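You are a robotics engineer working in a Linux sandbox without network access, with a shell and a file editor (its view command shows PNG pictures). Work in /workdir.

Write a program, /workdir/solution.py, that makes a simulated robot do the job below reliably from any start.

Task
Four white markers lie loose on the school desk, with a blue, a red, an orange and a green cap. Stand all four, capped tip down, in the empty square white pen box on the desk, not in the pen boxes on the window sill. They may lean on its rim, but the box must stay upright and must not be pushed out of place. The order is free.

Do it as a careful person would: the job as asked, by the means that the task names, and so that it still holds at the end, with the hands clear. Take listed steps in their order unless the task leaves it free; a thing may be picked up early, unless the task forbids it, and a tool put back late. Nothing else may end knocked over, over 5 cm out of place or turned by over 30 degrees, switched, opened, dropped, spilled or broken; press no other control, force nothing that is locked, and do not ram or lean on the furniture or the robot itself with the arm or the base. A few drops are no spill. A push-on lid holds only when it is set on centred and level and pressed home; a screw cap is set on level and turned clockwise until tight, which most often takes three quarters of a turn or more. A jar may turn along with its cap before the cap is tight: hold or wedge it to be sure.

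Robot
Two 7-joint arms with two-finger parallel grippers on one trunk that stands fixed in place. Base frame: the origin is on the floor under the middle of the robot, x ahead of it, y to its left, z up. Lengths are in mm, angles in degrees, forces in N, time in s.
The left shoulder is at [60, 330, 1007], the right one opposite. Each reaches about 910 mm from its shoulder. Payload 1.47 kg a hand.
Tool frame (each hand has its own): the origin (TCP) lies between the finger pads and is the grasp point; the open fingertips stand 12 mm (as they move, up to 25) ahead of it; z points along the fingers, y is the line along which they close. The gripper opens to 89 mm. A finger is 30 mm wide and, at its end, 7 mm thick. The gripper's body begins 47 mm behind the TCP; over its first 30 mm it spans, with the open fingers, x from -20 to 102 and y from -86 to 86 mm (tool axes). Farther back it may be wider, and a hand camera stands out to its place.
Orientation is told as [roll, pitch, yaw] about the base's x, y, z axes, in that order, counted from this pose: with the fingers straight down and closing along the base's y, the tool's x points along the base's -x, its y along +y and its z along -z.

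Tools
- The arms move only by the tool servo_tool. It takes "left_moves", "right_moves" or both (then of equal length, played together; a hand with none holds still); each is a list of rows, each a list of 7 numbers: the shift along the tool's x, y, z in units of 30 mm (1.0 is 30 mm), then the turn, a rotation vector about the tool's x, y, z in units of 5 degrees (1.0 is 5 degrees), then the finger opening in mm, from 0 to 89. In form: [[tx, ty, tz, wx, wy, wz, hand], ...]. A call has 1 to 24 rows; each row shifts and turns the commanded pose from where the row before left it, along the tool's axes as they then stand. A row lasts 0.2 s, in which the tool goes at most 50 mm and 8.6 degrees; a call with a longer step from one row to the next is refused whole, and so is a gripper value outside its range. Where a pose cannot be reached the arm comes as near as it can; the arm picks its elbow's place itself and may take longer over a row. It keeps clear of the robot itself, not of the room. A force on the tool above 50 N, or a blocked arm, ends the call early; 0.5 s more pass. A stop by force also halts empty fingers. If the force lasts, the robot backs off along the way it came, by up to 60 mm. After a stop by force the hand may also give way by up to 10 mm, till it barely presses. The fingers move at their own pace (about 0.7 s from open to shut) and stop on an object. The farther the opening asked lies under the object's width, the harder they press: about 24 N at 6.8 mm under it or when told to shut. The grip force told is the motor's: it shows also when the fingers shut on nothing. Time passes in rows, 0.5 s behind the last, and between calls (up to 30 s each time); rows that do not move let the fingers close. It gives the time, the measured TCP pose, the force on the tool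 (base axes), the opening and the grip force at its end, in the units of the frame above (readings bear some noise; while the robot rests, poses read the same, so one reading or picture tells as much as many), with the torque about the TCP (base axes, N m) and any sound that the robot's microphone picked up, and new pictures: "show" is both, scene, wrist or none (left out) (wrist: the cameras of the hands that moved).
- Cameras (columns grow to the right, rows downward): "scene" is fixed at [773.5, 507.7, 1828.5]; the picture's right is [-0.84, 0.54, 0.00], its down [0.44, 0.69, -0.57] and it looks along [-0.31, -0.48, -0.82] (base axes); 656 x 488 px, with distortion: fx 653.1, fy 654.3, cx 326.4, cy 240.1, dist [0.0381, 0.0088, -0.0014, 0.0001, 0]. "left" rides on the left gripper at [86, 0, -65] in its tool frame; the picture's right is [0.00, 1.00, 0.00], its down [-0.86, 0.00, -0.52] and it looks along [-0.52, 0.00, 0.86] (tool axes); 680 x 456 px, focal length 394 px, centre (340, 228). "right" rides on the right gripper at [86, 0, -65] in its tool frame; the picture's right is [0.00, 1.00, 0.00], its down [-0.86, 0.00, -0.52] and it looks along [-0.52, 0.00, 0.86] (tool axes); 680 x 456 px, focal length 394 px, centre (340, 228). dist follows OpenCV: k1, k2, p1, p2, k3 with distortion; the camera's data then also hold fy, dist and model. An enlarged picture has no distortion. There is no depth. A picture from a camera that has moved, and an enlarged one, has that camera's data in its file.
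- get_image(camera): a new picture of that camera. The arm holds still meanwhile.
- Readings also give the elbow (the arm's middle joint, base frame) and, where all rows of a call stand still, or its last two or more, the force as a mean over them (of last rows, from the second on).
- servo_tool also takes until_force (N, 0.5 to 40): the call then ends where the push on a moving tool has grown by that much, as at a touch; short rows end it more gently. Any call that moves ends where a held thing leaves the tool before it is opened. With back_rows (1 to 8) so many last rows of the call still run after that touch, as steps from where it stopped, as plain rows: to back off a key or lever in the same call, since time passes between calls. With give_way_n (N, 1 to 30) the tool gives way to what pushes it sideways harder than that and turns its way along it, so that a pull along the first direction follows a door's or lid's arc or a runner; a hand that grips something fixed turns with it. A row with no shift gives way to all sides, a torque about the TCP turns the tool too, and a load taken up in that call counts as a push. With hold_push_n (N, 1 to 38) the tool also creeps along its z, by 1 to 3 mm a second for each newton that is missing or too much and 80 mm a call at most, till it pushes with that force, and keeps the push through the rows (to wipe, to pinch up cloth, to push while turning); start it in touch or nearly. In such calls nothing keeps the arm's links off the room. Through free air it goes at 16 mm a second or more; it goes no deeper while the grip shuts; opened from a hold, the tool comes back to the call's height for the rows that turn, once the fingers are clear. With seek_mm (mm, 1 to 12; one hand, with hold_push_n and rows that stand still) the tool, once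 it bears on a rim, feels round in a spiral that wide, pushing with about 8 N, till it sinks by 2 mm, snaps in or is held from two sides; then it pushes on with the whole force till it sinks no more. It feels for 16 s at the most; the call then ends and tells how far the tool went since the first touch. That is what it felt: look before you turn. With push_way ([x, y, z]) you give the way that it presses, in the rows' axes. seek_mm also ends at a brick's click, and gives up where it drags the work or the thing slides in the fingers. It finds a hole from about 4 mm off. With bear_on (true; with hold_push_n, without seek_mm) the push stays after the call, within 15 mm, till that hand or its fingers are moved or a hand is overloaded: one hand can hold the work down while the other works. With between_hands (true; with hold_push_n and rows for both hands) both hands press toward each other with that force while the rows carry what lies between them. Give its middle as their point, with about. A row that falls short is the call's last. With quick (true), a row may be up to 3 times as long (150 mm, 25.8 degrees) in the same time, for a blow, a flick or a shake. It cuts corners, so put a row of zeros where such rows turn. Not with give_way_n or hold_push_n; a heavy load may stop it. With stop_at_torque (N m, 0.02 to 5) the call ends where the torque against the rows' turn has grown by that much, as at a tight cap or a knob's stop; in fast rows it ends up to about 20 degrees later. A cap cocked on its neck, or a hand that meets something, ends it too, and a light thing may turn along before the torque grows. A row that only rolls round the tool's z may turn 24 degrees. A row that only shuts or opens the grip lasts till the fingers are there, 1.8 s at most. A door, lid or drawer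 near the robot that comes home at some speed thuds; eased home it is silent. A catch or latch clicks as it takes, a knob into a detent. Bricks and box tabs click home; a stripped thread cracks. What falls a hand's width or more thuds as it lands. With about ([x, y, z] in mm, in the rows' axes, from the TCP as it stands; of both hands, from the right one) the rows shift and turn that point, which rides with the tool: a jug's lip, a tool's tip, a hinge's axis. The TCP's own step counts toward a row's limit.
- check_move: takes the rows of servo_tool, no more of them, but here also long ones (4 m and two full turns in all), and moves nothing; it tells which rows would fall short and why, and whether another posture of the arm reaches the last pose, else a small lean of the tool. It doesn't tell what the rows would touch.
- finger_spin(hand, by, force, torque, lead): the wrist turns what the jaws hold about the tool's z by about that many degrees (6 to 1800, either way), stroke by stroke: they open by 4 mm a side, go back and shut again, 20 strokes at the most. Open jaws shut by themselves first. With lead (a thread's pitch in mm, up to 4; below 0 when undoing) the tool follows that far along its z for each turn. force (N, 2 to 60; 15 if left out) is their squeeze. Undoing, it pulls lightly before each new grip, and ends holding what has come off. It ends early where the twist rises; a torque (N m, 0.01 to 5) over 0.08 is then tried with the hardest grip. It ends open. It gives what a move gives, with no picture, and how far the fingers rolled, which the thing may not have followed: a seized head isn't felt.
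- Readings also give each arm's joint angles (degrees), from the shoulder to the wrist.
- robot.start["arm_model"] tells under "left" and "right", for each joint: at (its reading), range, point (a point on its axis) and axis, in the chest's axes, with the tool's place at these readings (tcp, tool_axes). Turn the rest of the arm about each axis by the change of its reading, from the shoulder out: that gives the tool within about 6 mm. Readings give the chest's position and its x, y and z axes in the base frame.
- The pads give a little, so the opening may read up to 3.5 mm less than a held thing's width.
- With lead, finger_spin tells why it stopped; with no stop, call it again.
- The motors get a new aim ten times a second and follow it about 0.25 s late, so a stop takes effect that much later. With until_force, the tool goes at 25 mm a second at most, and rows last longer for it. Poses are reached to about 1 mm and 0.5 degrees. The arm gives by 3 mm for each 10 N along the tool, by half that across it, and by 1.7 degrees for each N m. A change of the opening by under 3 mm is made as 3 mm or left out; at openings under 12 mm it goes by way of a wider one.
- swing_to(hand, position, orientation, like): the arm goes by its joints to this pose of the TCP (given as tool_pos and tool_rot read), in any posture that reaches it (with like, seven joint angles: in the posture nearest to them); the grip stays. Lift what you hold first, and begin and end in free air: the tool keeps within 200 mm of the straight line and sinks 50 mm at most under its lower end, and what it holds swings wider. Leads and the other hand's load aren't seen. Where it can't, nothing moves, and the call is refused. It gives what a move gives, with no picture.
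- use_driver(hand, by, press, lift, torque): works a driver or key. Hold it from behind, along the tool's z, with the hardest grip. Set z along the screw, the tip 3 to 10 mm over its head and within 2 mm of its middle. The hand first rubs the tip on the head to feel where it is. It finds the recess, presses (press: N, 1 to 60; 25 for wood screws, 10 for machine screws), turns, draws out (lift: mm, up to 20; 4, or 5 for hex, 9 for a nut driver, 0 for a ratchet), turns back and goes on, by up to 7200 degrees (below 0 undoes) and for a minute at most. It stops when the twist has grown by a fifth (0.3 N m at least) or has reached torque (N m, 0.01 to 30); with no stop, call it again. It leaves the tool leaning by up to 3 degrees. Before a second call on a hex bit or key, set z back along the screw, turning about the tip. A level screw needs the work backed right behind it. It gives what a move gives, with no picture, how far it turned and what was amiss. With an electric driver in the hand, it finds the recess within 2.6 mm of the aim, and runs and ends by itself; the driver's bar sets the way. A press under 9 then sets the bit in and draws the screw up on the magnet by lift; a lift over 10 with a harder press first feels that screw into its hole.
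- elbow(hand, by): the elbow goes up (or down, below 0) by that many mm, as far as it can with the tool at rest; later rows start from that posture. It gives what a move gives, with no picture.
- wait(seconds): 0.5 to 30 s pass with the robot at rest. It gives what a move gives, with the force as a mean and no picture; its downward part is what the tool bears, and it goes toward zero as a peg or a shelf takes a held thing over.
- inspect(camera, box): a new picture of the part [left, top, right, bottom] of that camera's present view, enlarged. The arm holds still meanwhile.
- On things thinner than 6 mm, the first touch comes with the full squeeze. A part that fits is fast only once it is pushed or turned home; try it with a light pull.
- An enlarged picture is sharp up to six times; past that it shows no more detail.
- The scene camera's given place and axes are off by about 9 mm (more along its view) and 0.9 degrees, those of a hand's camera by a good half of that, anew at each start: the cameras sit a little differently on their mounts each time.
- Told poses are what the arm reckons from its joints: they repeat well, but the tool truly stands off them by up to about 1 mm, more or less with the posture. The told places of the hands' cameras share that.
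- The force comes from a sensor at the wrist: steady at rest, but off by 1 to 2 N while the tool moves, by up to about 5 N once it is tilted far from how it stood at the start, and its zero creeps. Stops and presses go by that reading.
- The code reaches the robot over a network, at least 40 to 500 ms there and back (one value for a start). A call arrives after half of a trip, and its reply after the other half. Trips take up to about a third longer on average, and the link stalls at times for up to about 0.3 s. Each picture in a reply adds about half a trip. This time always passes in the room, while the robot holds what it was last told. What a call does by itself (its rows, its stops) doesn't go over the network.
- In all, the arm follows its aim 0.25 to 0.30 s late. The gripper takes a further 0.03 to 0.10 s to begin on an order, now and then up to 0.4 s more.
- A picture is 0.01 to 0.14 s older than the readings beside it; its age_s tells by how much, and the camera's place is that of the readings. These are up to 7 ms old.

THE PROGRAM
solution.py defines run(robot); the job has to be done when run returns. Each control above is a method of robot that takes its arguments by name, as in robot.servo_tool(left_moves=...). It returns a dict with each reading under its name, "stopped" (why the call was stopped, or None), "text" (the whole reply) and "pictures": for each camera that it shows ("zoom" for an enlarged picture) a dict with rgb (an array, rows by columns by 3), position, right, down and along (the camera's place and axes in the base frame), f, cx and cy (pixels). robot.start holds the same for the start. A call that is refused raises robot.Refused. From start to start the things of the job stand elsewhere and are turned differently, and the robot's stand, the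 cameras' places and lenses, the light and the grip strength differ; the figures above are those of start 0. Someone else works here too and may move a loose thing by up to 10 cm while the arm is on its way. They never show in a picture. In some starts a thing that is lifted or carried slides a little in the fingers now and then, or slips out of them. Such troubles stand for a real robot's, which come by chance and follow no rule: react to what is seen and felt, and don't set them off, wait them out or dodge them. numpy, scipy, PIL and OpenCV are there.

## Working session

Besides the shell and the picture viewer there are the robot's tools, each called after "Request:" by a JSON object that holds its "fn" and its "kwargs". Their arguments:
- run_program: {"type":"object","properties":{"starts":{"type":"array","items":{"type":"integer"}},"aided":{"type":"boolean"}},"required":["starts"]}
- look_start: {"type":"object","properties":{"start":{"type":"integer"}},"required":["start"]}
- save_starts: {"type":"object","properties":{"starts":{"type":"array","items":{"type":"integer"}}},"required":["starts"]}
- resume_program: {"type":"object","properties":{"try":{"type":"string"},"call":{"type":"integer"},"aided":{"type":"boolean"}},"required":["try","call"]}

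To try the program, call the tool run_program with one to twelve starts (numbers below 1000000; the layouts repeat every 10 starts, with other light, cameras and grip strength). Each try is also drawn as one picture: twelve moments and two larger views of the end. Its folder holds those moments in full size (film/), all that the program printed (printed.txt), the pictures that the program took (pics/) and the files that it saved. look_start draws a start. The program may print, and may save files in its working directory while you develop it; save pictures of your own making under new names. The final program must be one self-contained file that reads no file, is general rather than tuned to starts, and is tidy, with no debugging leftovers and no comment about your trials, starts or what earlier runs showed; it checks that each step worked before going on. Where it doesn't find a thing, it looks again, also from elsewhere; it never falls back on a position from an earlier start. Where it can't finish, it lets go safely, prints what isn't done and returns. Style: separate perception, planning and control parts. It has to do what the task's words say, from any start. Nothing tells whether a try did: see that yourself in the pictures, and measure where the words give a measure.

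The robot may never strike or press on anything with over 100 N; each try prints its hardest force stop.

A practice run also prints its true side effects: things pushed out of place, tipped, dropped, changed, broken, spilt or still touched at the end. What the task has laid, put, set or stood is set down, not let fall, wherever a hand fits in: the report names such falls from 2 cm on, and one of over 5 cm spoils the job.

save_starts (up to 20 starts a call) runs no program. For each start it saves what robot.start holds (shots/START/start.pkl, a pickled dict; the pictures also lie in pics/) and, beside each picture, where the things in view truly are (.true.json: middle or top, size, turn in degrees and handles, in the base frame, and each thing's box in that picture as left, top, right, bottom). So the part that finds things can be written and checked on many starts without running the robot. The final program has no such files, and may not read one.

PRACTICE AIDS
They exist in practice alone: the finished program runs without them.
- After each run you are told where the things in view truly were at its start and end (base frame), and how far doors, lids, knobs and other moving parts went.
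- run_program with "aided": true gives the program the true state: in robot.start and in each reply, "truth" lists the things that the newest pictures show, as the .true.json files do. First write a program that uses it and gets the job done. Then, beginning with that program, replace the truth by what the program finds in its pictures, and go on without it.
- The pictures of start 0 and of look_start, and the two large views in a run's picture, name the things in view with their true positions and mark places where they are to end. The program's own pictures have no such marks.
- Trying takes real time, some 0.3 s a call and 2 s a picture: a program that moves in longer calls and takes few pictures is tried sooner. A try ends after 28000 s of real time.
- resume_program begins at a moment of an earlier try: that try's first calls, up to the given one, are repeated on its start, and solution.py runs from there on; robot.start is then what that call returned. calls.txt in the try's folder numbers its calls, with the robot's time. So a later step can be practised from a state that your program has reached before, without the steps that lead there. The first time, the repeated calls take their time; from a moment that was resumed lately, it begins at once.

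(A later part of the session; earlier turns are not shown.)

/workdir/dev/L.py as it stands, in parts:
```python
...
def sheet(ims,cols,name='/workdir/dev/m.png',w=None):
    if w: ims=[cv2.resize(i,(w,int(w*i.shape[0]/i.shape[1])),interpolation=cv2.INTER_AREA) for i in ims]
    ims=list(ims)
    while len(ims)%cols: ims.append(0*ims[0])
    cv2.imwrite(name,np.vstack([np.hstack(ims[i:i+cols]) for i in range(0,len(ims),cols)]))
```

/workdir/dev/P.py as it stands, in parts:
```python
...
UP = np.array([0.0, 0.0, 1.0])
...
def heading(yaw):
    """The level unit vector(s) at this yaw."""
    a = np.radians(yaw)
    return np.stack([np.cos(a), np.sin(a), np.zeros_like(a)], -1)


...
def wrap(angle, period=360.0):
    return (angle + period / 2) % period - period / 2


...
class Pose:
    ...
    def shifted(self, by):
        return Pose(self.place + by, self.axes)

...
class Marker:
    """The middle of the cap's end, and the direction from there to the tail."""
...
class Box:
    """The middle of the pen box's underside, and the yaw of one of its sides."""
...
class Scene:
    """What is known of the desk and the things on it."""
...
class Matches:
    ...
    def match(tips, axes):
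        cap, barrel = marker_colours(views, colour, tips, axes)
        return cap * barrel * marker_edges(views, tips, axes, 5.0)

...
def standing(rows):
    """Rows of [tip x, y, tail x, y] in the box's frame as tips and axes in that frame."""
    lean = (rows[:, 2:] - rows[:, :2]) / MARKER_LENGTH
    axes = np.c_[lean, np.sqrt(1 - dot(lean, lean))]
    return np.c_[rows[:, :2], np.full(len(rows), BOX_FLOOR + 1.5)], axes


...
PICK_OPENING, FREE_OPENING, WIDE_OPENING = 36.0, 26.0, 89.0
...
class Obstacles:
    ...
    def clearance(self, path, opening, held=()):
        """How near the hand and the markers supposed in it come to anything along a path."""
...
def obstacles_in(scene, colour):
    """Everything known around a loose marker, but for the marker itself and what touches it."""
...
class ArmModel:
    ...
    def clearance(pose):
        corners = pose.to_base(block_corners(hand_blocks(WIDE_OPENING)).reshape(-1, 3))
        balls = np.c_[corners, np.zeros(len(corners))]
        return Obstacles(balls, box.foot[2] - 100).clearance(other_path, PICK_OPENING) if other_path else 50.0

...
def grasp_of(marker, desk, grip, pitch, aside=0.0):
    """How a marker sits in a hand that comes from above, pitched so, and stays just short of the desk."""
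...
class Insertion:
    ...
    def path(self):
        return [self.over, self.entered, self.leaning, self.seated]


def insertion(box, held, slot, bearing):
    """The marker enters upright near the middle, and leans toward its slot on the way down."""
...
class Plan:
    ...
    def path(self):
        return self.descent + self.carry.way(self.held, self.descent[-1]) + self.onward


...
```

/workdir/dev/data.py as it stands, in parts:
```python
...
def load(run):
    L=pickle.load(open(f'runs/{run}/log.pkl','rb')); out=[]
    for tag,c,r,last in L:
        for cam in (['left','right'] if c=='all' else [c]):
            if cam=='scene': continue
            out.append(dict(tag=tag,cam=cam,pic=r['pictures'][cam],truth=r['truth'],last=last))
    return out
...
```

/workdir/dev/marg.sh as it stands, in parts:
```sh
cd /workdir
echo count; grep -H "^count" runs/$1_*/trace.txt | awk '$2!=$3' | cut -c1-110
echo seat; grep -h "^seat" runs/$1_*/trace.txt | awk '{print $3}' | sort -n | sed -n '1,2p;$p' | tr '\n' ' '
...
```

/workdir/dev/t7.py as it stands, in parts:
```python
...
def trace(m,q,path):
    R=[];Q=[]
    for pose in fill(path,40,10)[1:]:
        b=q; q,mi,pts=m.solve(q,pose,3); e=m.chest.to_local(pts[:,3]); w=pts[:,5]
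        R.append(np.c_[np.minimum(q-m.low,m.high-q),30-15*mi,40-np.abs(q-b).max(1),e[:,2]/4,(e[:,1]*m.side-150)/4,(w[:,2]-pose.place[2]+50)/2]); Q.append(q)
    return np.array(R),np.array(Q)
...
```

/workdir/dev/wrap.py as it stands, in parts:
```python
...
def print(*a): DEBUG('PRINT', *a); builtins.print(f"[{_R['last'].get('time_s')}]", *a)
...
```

Request:
{"fn": "run_program", "kwargs": {"starts": [2000,2111,2222,2333,2444,2555,2666,2777,2888,2999]}}

```text
start 2000: the program ran to its end; ended at 282 s after 147 calls; force stops 0; side effects: none; picture: runs/018_start2000/film.png
truly, at the start (base frame, mm): marker middle [537.0, 86.0, 728.0], turned -4.0 degrees; white pen box middle [628.0, -8.0, 770.0], turned 91.0 degrees; marker middle [507.0, 2.0, 728.0], turned -6.0 degrees; marker middle [507.0, -66.0, 728.0], turned -6.0 degrees; marker middle [509.0, -192.0, 728.0], turned 9.0 degrees; plywood offcut middle [708.0, 209.0, 729.0], turned -115.0 degrees; plywood offcut middle [731.0, 231.0, 735.0], turned -39.0 degrees; plywood offcut middle [720.0, 222.0, 723.0], turned -70.0 degrees; paper tape roll middle [584.0, 439.0, 731.0], turned -86.0 degrees
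truly, at the end (base frame, mm): marker middle [649.0, -30.0, 789.0], turned 0.0 degrees; white pen box middle [629.0, -8.0, 770.0], turned 91.0 degrees; marker middle [648.0, 15.0, 789.0], turned -3.0 degrees; marker middle [629.0, -29.0, 788.0], turned 2.0 degrees; marker middle [628.0, 13.0, 788.0], turned -9.0 degrees; pink paper middle [630.0, -380.0, 732.0], its own corners [[488.0, -282.0, 732.0], [492.0, -482.0, 732.0], [772.0, -478.0, 732.0], [768.0, -278.0, 732.0]], 100% lying open; pink folder middle [625.0, -380.0, 726.0], turned -88.0 degrees; paper tape roll middle [584.0, 439.0, 731.0], turned -86.0 degrees; twine reel middle [692.0, -215.0, 736.0], turned -86.0 degrees
truly, parts that move: lamp shade turns from -50 (shut) to 50 (open) degrees: 0 at the start, 0 to 0 on the way, 0 at the end; clear bead case lid turns from 0 (shut) to 105 (open) degrees: -0 at the start, -0 to -0 on the way, -0 at the end
All four markers stand cap down in the pen box.

start 2111: the program ran to its end; ended at 323 s after 147 calls; force stops 0; side effects: none; picture: runs/018_start2111/film.png
truly, at the start (base frame, mm): marker middle [587.0, 85.0, 728.0], turned -4.0 degrees; white pen box middle [745.0, 2.0, 770.0], turned 84.0 degrees; marker middle [557.0, 2.0, 728.0], turned -6.0 degrees; marker middle [557.0, -66.0, 728.0], turned -6.0 degrees; marker middle [559.0, -192.0, 728.0], turned 9.0 degrees
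truly, at the end (base frame, mm): marker middle [768.0, 23.0, 789.0], turned -6.0 degrees; white pen box middle [746.0, 2.0, 770.0], turned 85.0 degrees; marker middle [763.0, -22.0, 789.0], turned 1.0 degrees; marker middle [743.0, -19.0, 788.0], turned 4.0 degrees; marker middle [748.0, 24.0, 788.0], turned -9.0 degrees
truly, parts that move: lamp shade turns from -50 (shut) to 50 (open) degrees: 0 at the start, 0 to 0 on the way, 0 at the end; clear bead case lid turns from 0 (shut) to 105 (open) degrees: -0 at the start, -0 to -0 on the way, -0 at the end
All four markers stand cap down in the pen box.

start 2222: the program ran to its end; ended at 375 s after 185 calls; force stops 0; side effects: none; picture: runs/018_start2222/film.png
truly, at the start (base frame, mm): marker middle [587.0, 85.0, 728.0], turned -4.0 degrees; white pen box middle [773.0, -22.0, 770.0], turned -2.0 degrees; marker middle [557.0, 2.0, 728.0], turned -6.0 degrees; marker middle [557.0, -66.0, 728.0], turned -6.0 degrees; marker middle [559.0, -192.0, 728.0], turned 9.0 degrees
truly, at the end (base frame, mm): marker middle [794.0, -1.0, 788.0], turned -4.0 degrees; white pen box middle [774.0, -22.0, 770.0], turned -2.0 degrees; marker middle [792.0, -46.0, 789.0], turned -2.0 degrees; marker middle [772.0, -44.0, 788.0], turned 4.0 degrees; marker middle [775.0, -1.0, 788.0], turned -9.0 degrees
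truly, parts that move: lamp shade turns from -50 (shut) to 50 (open) degrees: 0 at the start, 0 to 0 on the way, 0 at the end; stapler arm turns from 0 (shut) to 16 (open) degrees: -0 at the start, -0 to -0 on the way, -0 at the end; clear bead case lid turns from 0 (shut) to 105 (open) degrees: -0 at the start, -0 to -0 on the way, -0 at the end
Looking again: the orange marker is no longer under the hand.
All four markers stand cap down in the pen box.

start 2333: the program ran to its end; ended at 421 s after 181 calls; force stops 0; side effects: none; picture: runs/018_start2333/film.png
truly, at the start (base frame, mm): marker middle [587.0, 135.0, 728.0], turned -4.0 degrees; white pen box middle [723.0, 50.0, 770.0], turned -43.0 degrees; marker middle [557.0, 52.0, 728.0], turned -6.0 degrees; marker middle [557.0, -16.0, 728.0], turned -6.0 degrees; marker middle [559.0, -142.0, 728.0], turned 9.0 degrees
truly, at the end (base frame, mm): marker middle [754.0, 52.0, 789.0], turned -3.0 degrees; white pen box middle [724.0, 50.0, 770.0], turned -43.0 degrees; marker middle [722.0, 19.0, 789.0], turned 4.0 degrees; marker middle [720.0, 79.0, 789.0], turned 4.0 degrees; marker middle [740.0, 42.0, 788.0], turned -11.0 degrees; pink paper middle [680.0, -330.0, 732.0], its own corners [[538.0, -233.0, 732.0], [542.0, -433.0, 732.0], [822.0, -428.0, 732.0], [818.0, -228.0, 732.0]], 100% lying open; pink folder middle [675.0, -330.0, 726.0], turned -88.0 degrees
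truly, parts that move: clear bead case lid turns from 0 (shut) to 105 (open) degrees: -0 at the start, -0 to -0 on the way, -0 at the end; lamp shade turns from -50 (shut) to 50 (open) degrees: 0 at the start, 0 to 0 on the way, 0 at the end
Looking again: the blue marker is no longer under the hand.
All four markers stand cap down in the pen box.

start 2444: the program ran to its end; ended at 335 s after 147 calls; force stops 0; side effects: none; picture: runs/018_start2444/film.png
truly, at the start (base frame, mm): marker middle [587.0, 135.0, 728.0], turned -4.0 degrees; white pen box middle [714.0, 15.0, 770.0], turned -133.0 degrees; marker middle [557.0, 52.0, 728.0], turned -6.0 degrees; marker middle [557.0, -16.0, 728.0], turned -6.0 degrees; marker middle [559.0, -142.0, 728.0], turned 9.0 degrees
truly, at the end (base frame, mm): marker middle [710.0, 46.0, 789.0], turned -2.0 degrees; white pen box middle [715.0, 15.0, 770.0], turned -133.0 degrees; marker middle [717.0, -10.0, 788.0], turned -1.0 degrees; marker middle [745.0, 16.0, 789.0], turned 3.0 degrees; marker middle [719.0, 10.0, 784.0], turned 2.0 degrees; pink paper middle [680.0, -330.0, 732.0], its own corners [[538.0, -233.0, 732.0], [542.0, -433.0, 732.0], [822.0, -428.0, 732.0], [818.0, -228.0, 732.0]], 100% lying open; pink folder middle [675.0, -330.0, 726.0], turned -88.0 degrees
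truly, parts that move: lamp shade turns from -50 (shut) to 50 (open) degrees: 0 at the start, 0 to 0 on the way, 0 at the end; clear bead case lid turns from 0 (shut) to 105 (open) degrees: -0 at the start, -0 to -0 on the way, -0 at the end
All four markers stand cap down in the pen box.

start 2555: the program ran to its end; ended at 390 s after 183 calls; force stops 0; side effects: none; picture: runs/018_start2555/film.png
truly, at the start (base frame, mm): marker middle [637.0, 85.0, 728.0], turned -4.0 degrees; white pen box middle [741.0, -4.0, 770.0], turned 130.0 degrees; marker middle [607.0, 2.0, 728.0], turned -6.0 degrees; marker middle [607.0, -66.0, 728.0], turned -6.0 degrees; marker middle [609.0, -192.0, 728.0], turned 9.0 degrees
truly, at the end (base frame, mm): marker middle [737.0, -32.0, 788.0], turned 11.0 degrees; white pen box middle [743.0, -4.0, 770.0], turned 130.0 degrees; marker middle [773.0, -5.0, 789.0], turned -3.0 degrees; marker middle [742.0, 27.0, 789.0], turned 1.0 degrees; marker middle [756.0, -5.0, 789.0], turned -9.0 degrees
truly, parts that move: lamp shade turns from -50 (shut) to 50 (open) degrees: 0 at the start, 0 to 0 on the way, 0 at the end; stapler arm turns from 0 (shut) to 16 (open) degrees: -0 at the start, -0 to -0 on the way, -0 at the end; clear bead case lid turns from 0 (shut) to 105 (open) degrees: -0 at the start, -0 to -0 on the way, -0 at the end
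Looking again: the blue marker is no longer under the hand.
All four markers stand cap down in the pen box.

start 2666: the program ran to its end; ended at 306 s after 156 calls; force stops 0; side effects: none; picture: runs/018_start2666/film.png
truly, at the start (base frame, mm): marker middle [637.0, 186.0, 728.0], turned -4.0 degrees; white pen box middle [759.0, 90.0, 770.0], turned 29.0 degrees; marker middle [607.0, 102.0, 728.0], turned -6.0 degrees; marker middle [607.0, 34.0, 728.0], turned -6.0 degrees; marker middle [609.0, -92.0, 728.0], turned 9.0 degrees
truly, at the end (base frame, mm): marker middle [764.0, 120.0, 789.0], turned 9.0 degrees; white pen box middle [760.0, 90.0, 770.0], turned 29.0 degrees; marker middle [789.0, 82.0, 789.0], turned -1.0 degrees; marker middle [747.0, 63.0, 789.0], turned -4.0 degrees; marker middle [776.0, 93.0, 788.0], turned -9.0 degrees
truly, parts that move: lamp shade turns from -50 (shut) to 50 (open) degrees: 0 at the start, 0 to 0 on the way, 0 at the end; lamp boom turns from -20 (shut) to 35 (open) degrees: -0.1 at the start, -0.1 to -0.1 on the way, -0.1 at the end; stapler arm turns from 0 (shut) to 16 (open) degrees: -0 at the start, -0 to -0 on the way, -0 at the end
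All four markers stand cap down in the pen box.

start 2777: the program ran to its end; ended at 275 s after 147 calls; force stops 0; side effects: none; picture: runs/018_start2777/film.png
truly, at the start (base frame, mm): marker middle [587.0, 135.0, 728.0], turned -4.0 degrees; white pen box middle [704.0, 23.0, 770.0], turned -179.0 degrees; marker middle [557.0, 52.0, 728.0], turned -6.0 degrees; marker middle [557.0, -16.0, 728.0], turned -6.0 degrees; marker middle [559.0, -142.0, 728.0], turned 9.0 degrees
truly, at the end (base frame, mm): marker middle [705.0, 2.0, 788.0], turned -3.0 degrees; white pen box middle [705.0, 23.0, 770.0], turned -179.0 degrees; marker middle [723.0, 47.0, 789.0], turned -2.0 degrees; marker middle [724.0, 1.0, 788.0], turned 2.0 degrees; marker middle [702.0, 45.0, 788.0], turned -11.0 degrees; pink paper middle [680.0, -330.0, 732.0], its own corners [[538.0, -233.0, 732.0], [542.0, -433.0, 732.0], [822.0, -428.0, 732.0], [818.0, -228.0, 732.0]], 100% lying open; pink folder middle [675.0, -330.0, 726.0], turned -88.0 degrees
truly, parts that move: lamp shade turns from -50 (shut) to 50 (open) degrees: 0 at the start, 0 to 0 on the way, 0 at the end
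All four markers stand cap down in the pen box.

start 2888: the program ran to its end; ended at 353 s after 192 calls; force stops 0; side effects: none; picture: runs/018_start2888/film.png
truly, at the start (base frame, mm): marker middle [537.0, 185.0, 728.0], turned -4.0 degrees; white pen box middle [630.0, 21.0, 770.0], turned -96.0 degrees; marker middle [507.0, 102.0, 728.0], turned -6.0 degrees; marker middle [507.0, 34.0, 728.0], turned -6.0 degrees; marker middle [509.0, -92.0, 728.0], turned 9.0 degrees; twine reel middle [692.0, -115.0, 736.0], turned -86.0 degrees; pink paper middle [630.0, -280.0, 732.0], its own corners [[488.0, -183.0, 732.0], [492.0, -383.0, 732.0], [772.0, -378.0, 732.0], [768.0, -178.0, 732.0]], 100% lying open; pink folder middle [625.0, -280.0, 726.0], turned -88.0 degrees; button middle [731.0, -48.0, 722.0], turned -73.0 degrees; button middle [734.0, -16.0, 722.0], turned -99.0 degrees; button middle [732.0, 19.0, 722.0], turned -96.0 degrees; button middle [766.0, -48.0, 722.0], turned -90.0 degrees
truly, at the end (base frame, mm): marker middle [632.0, 42.0, 788.0], turned 10.0 degrees; white pen box middle [631.0, 20.0, 770.0], turned -96.0 degrees; marker middle [649.0, -3.0, 789.0], turned -3.0 degrees; marker middle [653.0, 42.0, 789.0], turned -5.0 degrees; marker middle [627.0, -1.0, 788.0], turned 3.0 degrees; pink paper middle [630.0, -280.0, 732.0], its own corners [[488.0, -183.0, 732.0], [492.0, -383.0, 732.0], [772.0, -378.0, 732.0], [768.0, -178.0, 732.0]], 100% lying open; pink folder middle [625.0, -280.0, 726.0], turned -88.0 degrees
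truly, parts that move: lamp shade turns from -50 (shut) to 50 (open) degrees: 0 at the start, 0 to 0 on the way, 0 at the end; clear bead case lid turns from 0 (shut) to 105 (open) degrees: -0 at the start, -0 to -0 on the way, -0 at the end; lamp arm turns from -25 (shut) to 15 (open) degrees: -0 at the start, -0 to -0 on the way, -0 at the end
Looking again: the marker is no longer between the fingers.
All four markers stand cap down in the pen box.

start 2999: the program ran to its end; ended at 422 s after 181 calls; force stops 0; side effects: none; picture: runs/018_start2999/film.png
truly, at the start (base frame, mm): marker middle [637.0, 186.0, 728.0], turned -4.0 degrees; white pen box middle [730.0, 30.0, 770.0], turned 91.0 degrees; marker middle [607.0, 102.0, 728.0], turned -6.0 degrees; marker middle [607.0, 34.0, 728.0], turned -6.0 degrees; marker middle [609.0, -92.0, 728.0], turned 9.0 degrees
truly, at the end (base frame, mm): marker middle [730.0, 51.0, 788.0], turned 9.0 degrees; white pen box middle [731.0, 30.0, 770.0], turned 91.0 degrees; marker middle [750.0, 7.0, 789.0], turned 1.0 degrees; marker middle [750.0, 53.0, 789.0], turned -1.0 degrees; marker middle [730.0, 8.0, 788.0], turned -9.0 degrees
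truly, parts that move: lamp shade turns from -50 (shut) to 50 (open) degrees: 0 at the start, 0 to 0 on the way, 0 at the end
Looking again: the green marker is no longer under the hand.
All four markers stand cap down in the pen box.
```

```bash
cd /workdir/dev; cat > h4.py <<'E'
import glob,cv2,sys,re,json,numpy as np
from L import sheet
BOX=[(628,-8),(745,2),(773,-22),(723,50),(714,15),(741,-4),(759,90),(704,23),(630,21),(730,30)]
ims=[]
for d in sorted(glob.glob(f'../runs/{sys.argv[1]}_*')):
    n=int(d.split('start')[1]); f=sorted(glob.glob(d+'/pics/*.png'))[-1]; j=json.load(open(f[:-3]+'json')); im=cv2.imread(f)
    p=np.array([*BOX[n%10],820.])-j['position']; c=[j['cx']+j['f']*(p@j['right'])/(p@j['along']),j['cy']+j['f']*(p@j['down'])/(p@j['along'])]
    im=cv2.getRectSubPix(im,(230,230),(float(c[0]),float(c[1]))); im=(255*(im/255.)**0.7).astype(np.uint8); im=cv2.resize(im,(280,280),interpolation=cv2.INTER_CUBIC); cv2.putText(im,str(n),(5,22),0,.7,(0,0,255),2); ims.append(im)
sheet(ims,5 if len(ims)<11 else 4)
E
python3 h4.py 018
```

```text
(no output)
```

View /workdir/dev/m.png

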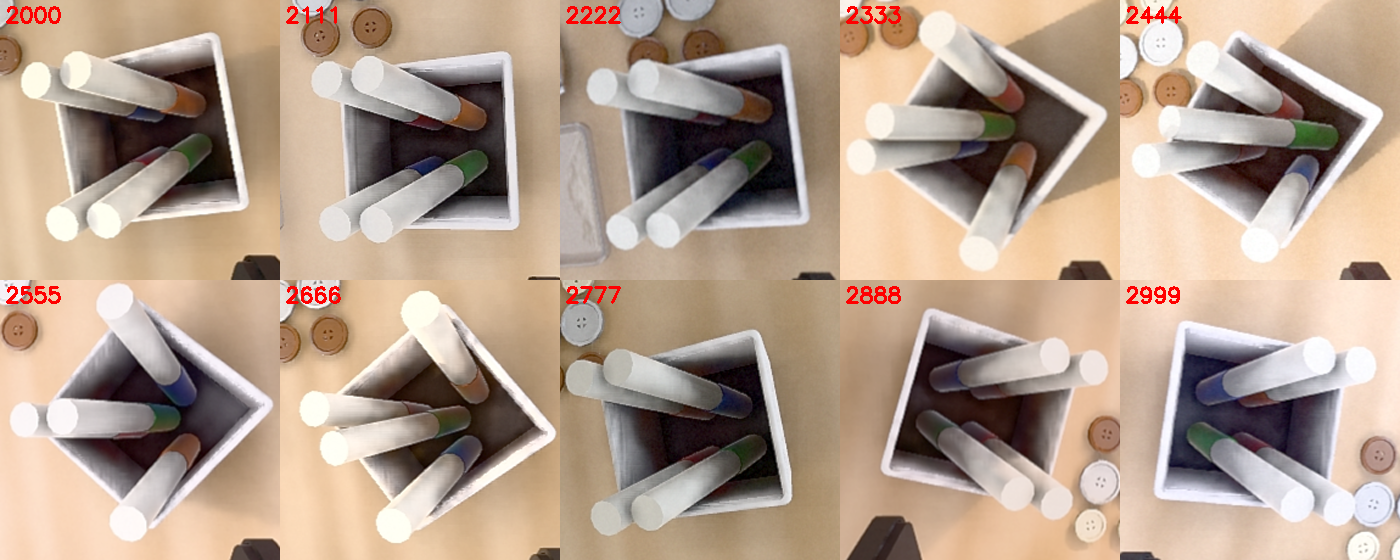

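```bash
cd /workdir; grep -h "^slot" runs/01[0-7]_*/trace.txt | cut -d']' -f1 | sed 's/[-]//g; s/  */ /g; s/\[ /[/' | sort | uniq -c | sort -rn; grep -H -E "^slot \[ ?-16" runs/01[0-7]_*/trace.txt | cut -c6-200; cat > dev/h5.py <<'E'
from L import *
import glob,re,ast
for f in sorted(glob.glob('../runs/01[0-7]_*/trace.txt')):
    for l in open(f):
        if re.match(r'slot \[ ?-16',l):
            st=ast.literal_eval(l[l.index('[('):]); sl=np.array(l[6:l.index(']')].split(),float)
            Lg=pickle.load(open(f.replace('trace.txt','log.pkl'),'rb')); b=[t for e in Lg for t in e[2].get('truth',[]) if t['name']=='white pen box'][0]
            box=Box(np.array([*b['centre'][:2],720.]),wrap(b['yaw'],90)); m=Marker(np.array([400.,0,728]),heading(0))
            S=Scene(720,box,{'red':m},[],[Marker(*[a[0] for a in standing(np.array([[*a,*b]]))]) for a,b in st]); ob=obstacles_in(S,'red'); held=grasp_of(m,720,9,0); s=np.sign(sl[1])
            out=[]
            for slot in ([-3,3,16,-16],[-6,6,13,-13],[-9,9,10,-10],[-16,16,2,-2]):
                ws=[insertion(box,held,np.array(slot,float)*[1,s,1,s],be) for be in (20,10,-3,-16,-30)]
                out.append(round(max(ob.clearance([*w.path[:3],w.seated.shifted(7*UP)],FREE_OPENING,[held]) for w in ws),1))
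            print(f[8:-10],out)
E
cd dev; python3 h5.py
```

```text
     70 slot [5. 15. 28. 25.
     67 slot [19. 13. 4. 26.
     36 slot [3. 3. 16. 16.
     28 slot [3. 21. 29. 24.
     27 slot [21. 3. 24. 29.
     27 slot [11. 11. 27. 27.
      2 slot [16. 16. 2. 2.
      1 slot [18. 18. 30. 30.
010_start25/trace.txt:slot [-16.  16.   2.  -2.] -10 [([11.0, -11.0], [31.0, -32.0]), ([-21.0, -3.0], [-16.0, -35.0]), ([3.0, 21.0], [33.0, 22.0])]
017_start86/trace.txt:slot [-16.  16.   2.  -2.] -3 [([3.0, 21.0], [32.0, 28.0]), ([11.0, -11.0], [29.0, -29.0]), ([-21.0, -3.0], [-25.0, -33.0])]
010_start25 [np.float64(-1.4), np.float64(-0.8), np.float64(1.0), np.float64(5.0)]
017_start86 [np.float64(3.2), np.float64(3.1), np.float64(2.6), np.float64(5.1)]
```

```bash
cd /workdir && md5sum solution.py dev/final_v2.py && wc -l solution.py && python3 -m py_compile solution.py && echo ok; grep -nE "open\(|truth|pickle|imwrite|imread|np\.load|np\.save" solution.py | head; ls
```

```text
e552355c05caf140c2cddfe46095dfa6  solution.py
e552355c05caf140c2cddfe46095dfa6  dev/final_v2.py
1581 solution.py
ok
__pycache__
build.sh
dev
pics
runs
shots
solution.py
src
src_v1
start0
```

```bash
cd /workdir && ls runs | tail -15; for d in $(ls -d runs/018* runs/018*/* 2>/dev/null); do if [ -f $d/printed.txt ]; then echo "== $d"; cat $d/printed.txt; fi; done
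```

```text
017_start82
017_start83
017_start85
017_start86
017_start89
018_start2000
018_start2111
018_start2222
018_start2333
018_start2444
018_start2555
018_start2666
018_start2777
018_start2888
018_start2999
== runs/018_start2000
All four markers stand cap down in the pen box.
== runs/018_start2111
All four markers stand cap down in the pen box.
== runs/018_start2222
Looking again: the orange marker is no longer under the hand.
All four markers stand cap down in the pen box.
== runs/018_start2333
Looking again: the blue marker is no longer under the hand.
All four markers stand cap down in the pen box.
== runs/018_start2444
All four markers stand cap down in the pen box.
== runs/018_start2555
Looking again: the blue marker is no longer under the hand.
All four markers stand cap down in the pen box.
== runs/018_start2666
All four markers stand cap down in the pen box.
== runs/018_start2777
All four markers stand cap down in the pen box.
== runs/018_start2888
Looking again: the marker is no longer between the fingers.
All four markers stand cap down in the pen box.
== runs/018_start2999
Looking again: the green marker is no longer under the hand.
All four markers stand cap down in the pen box.
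```

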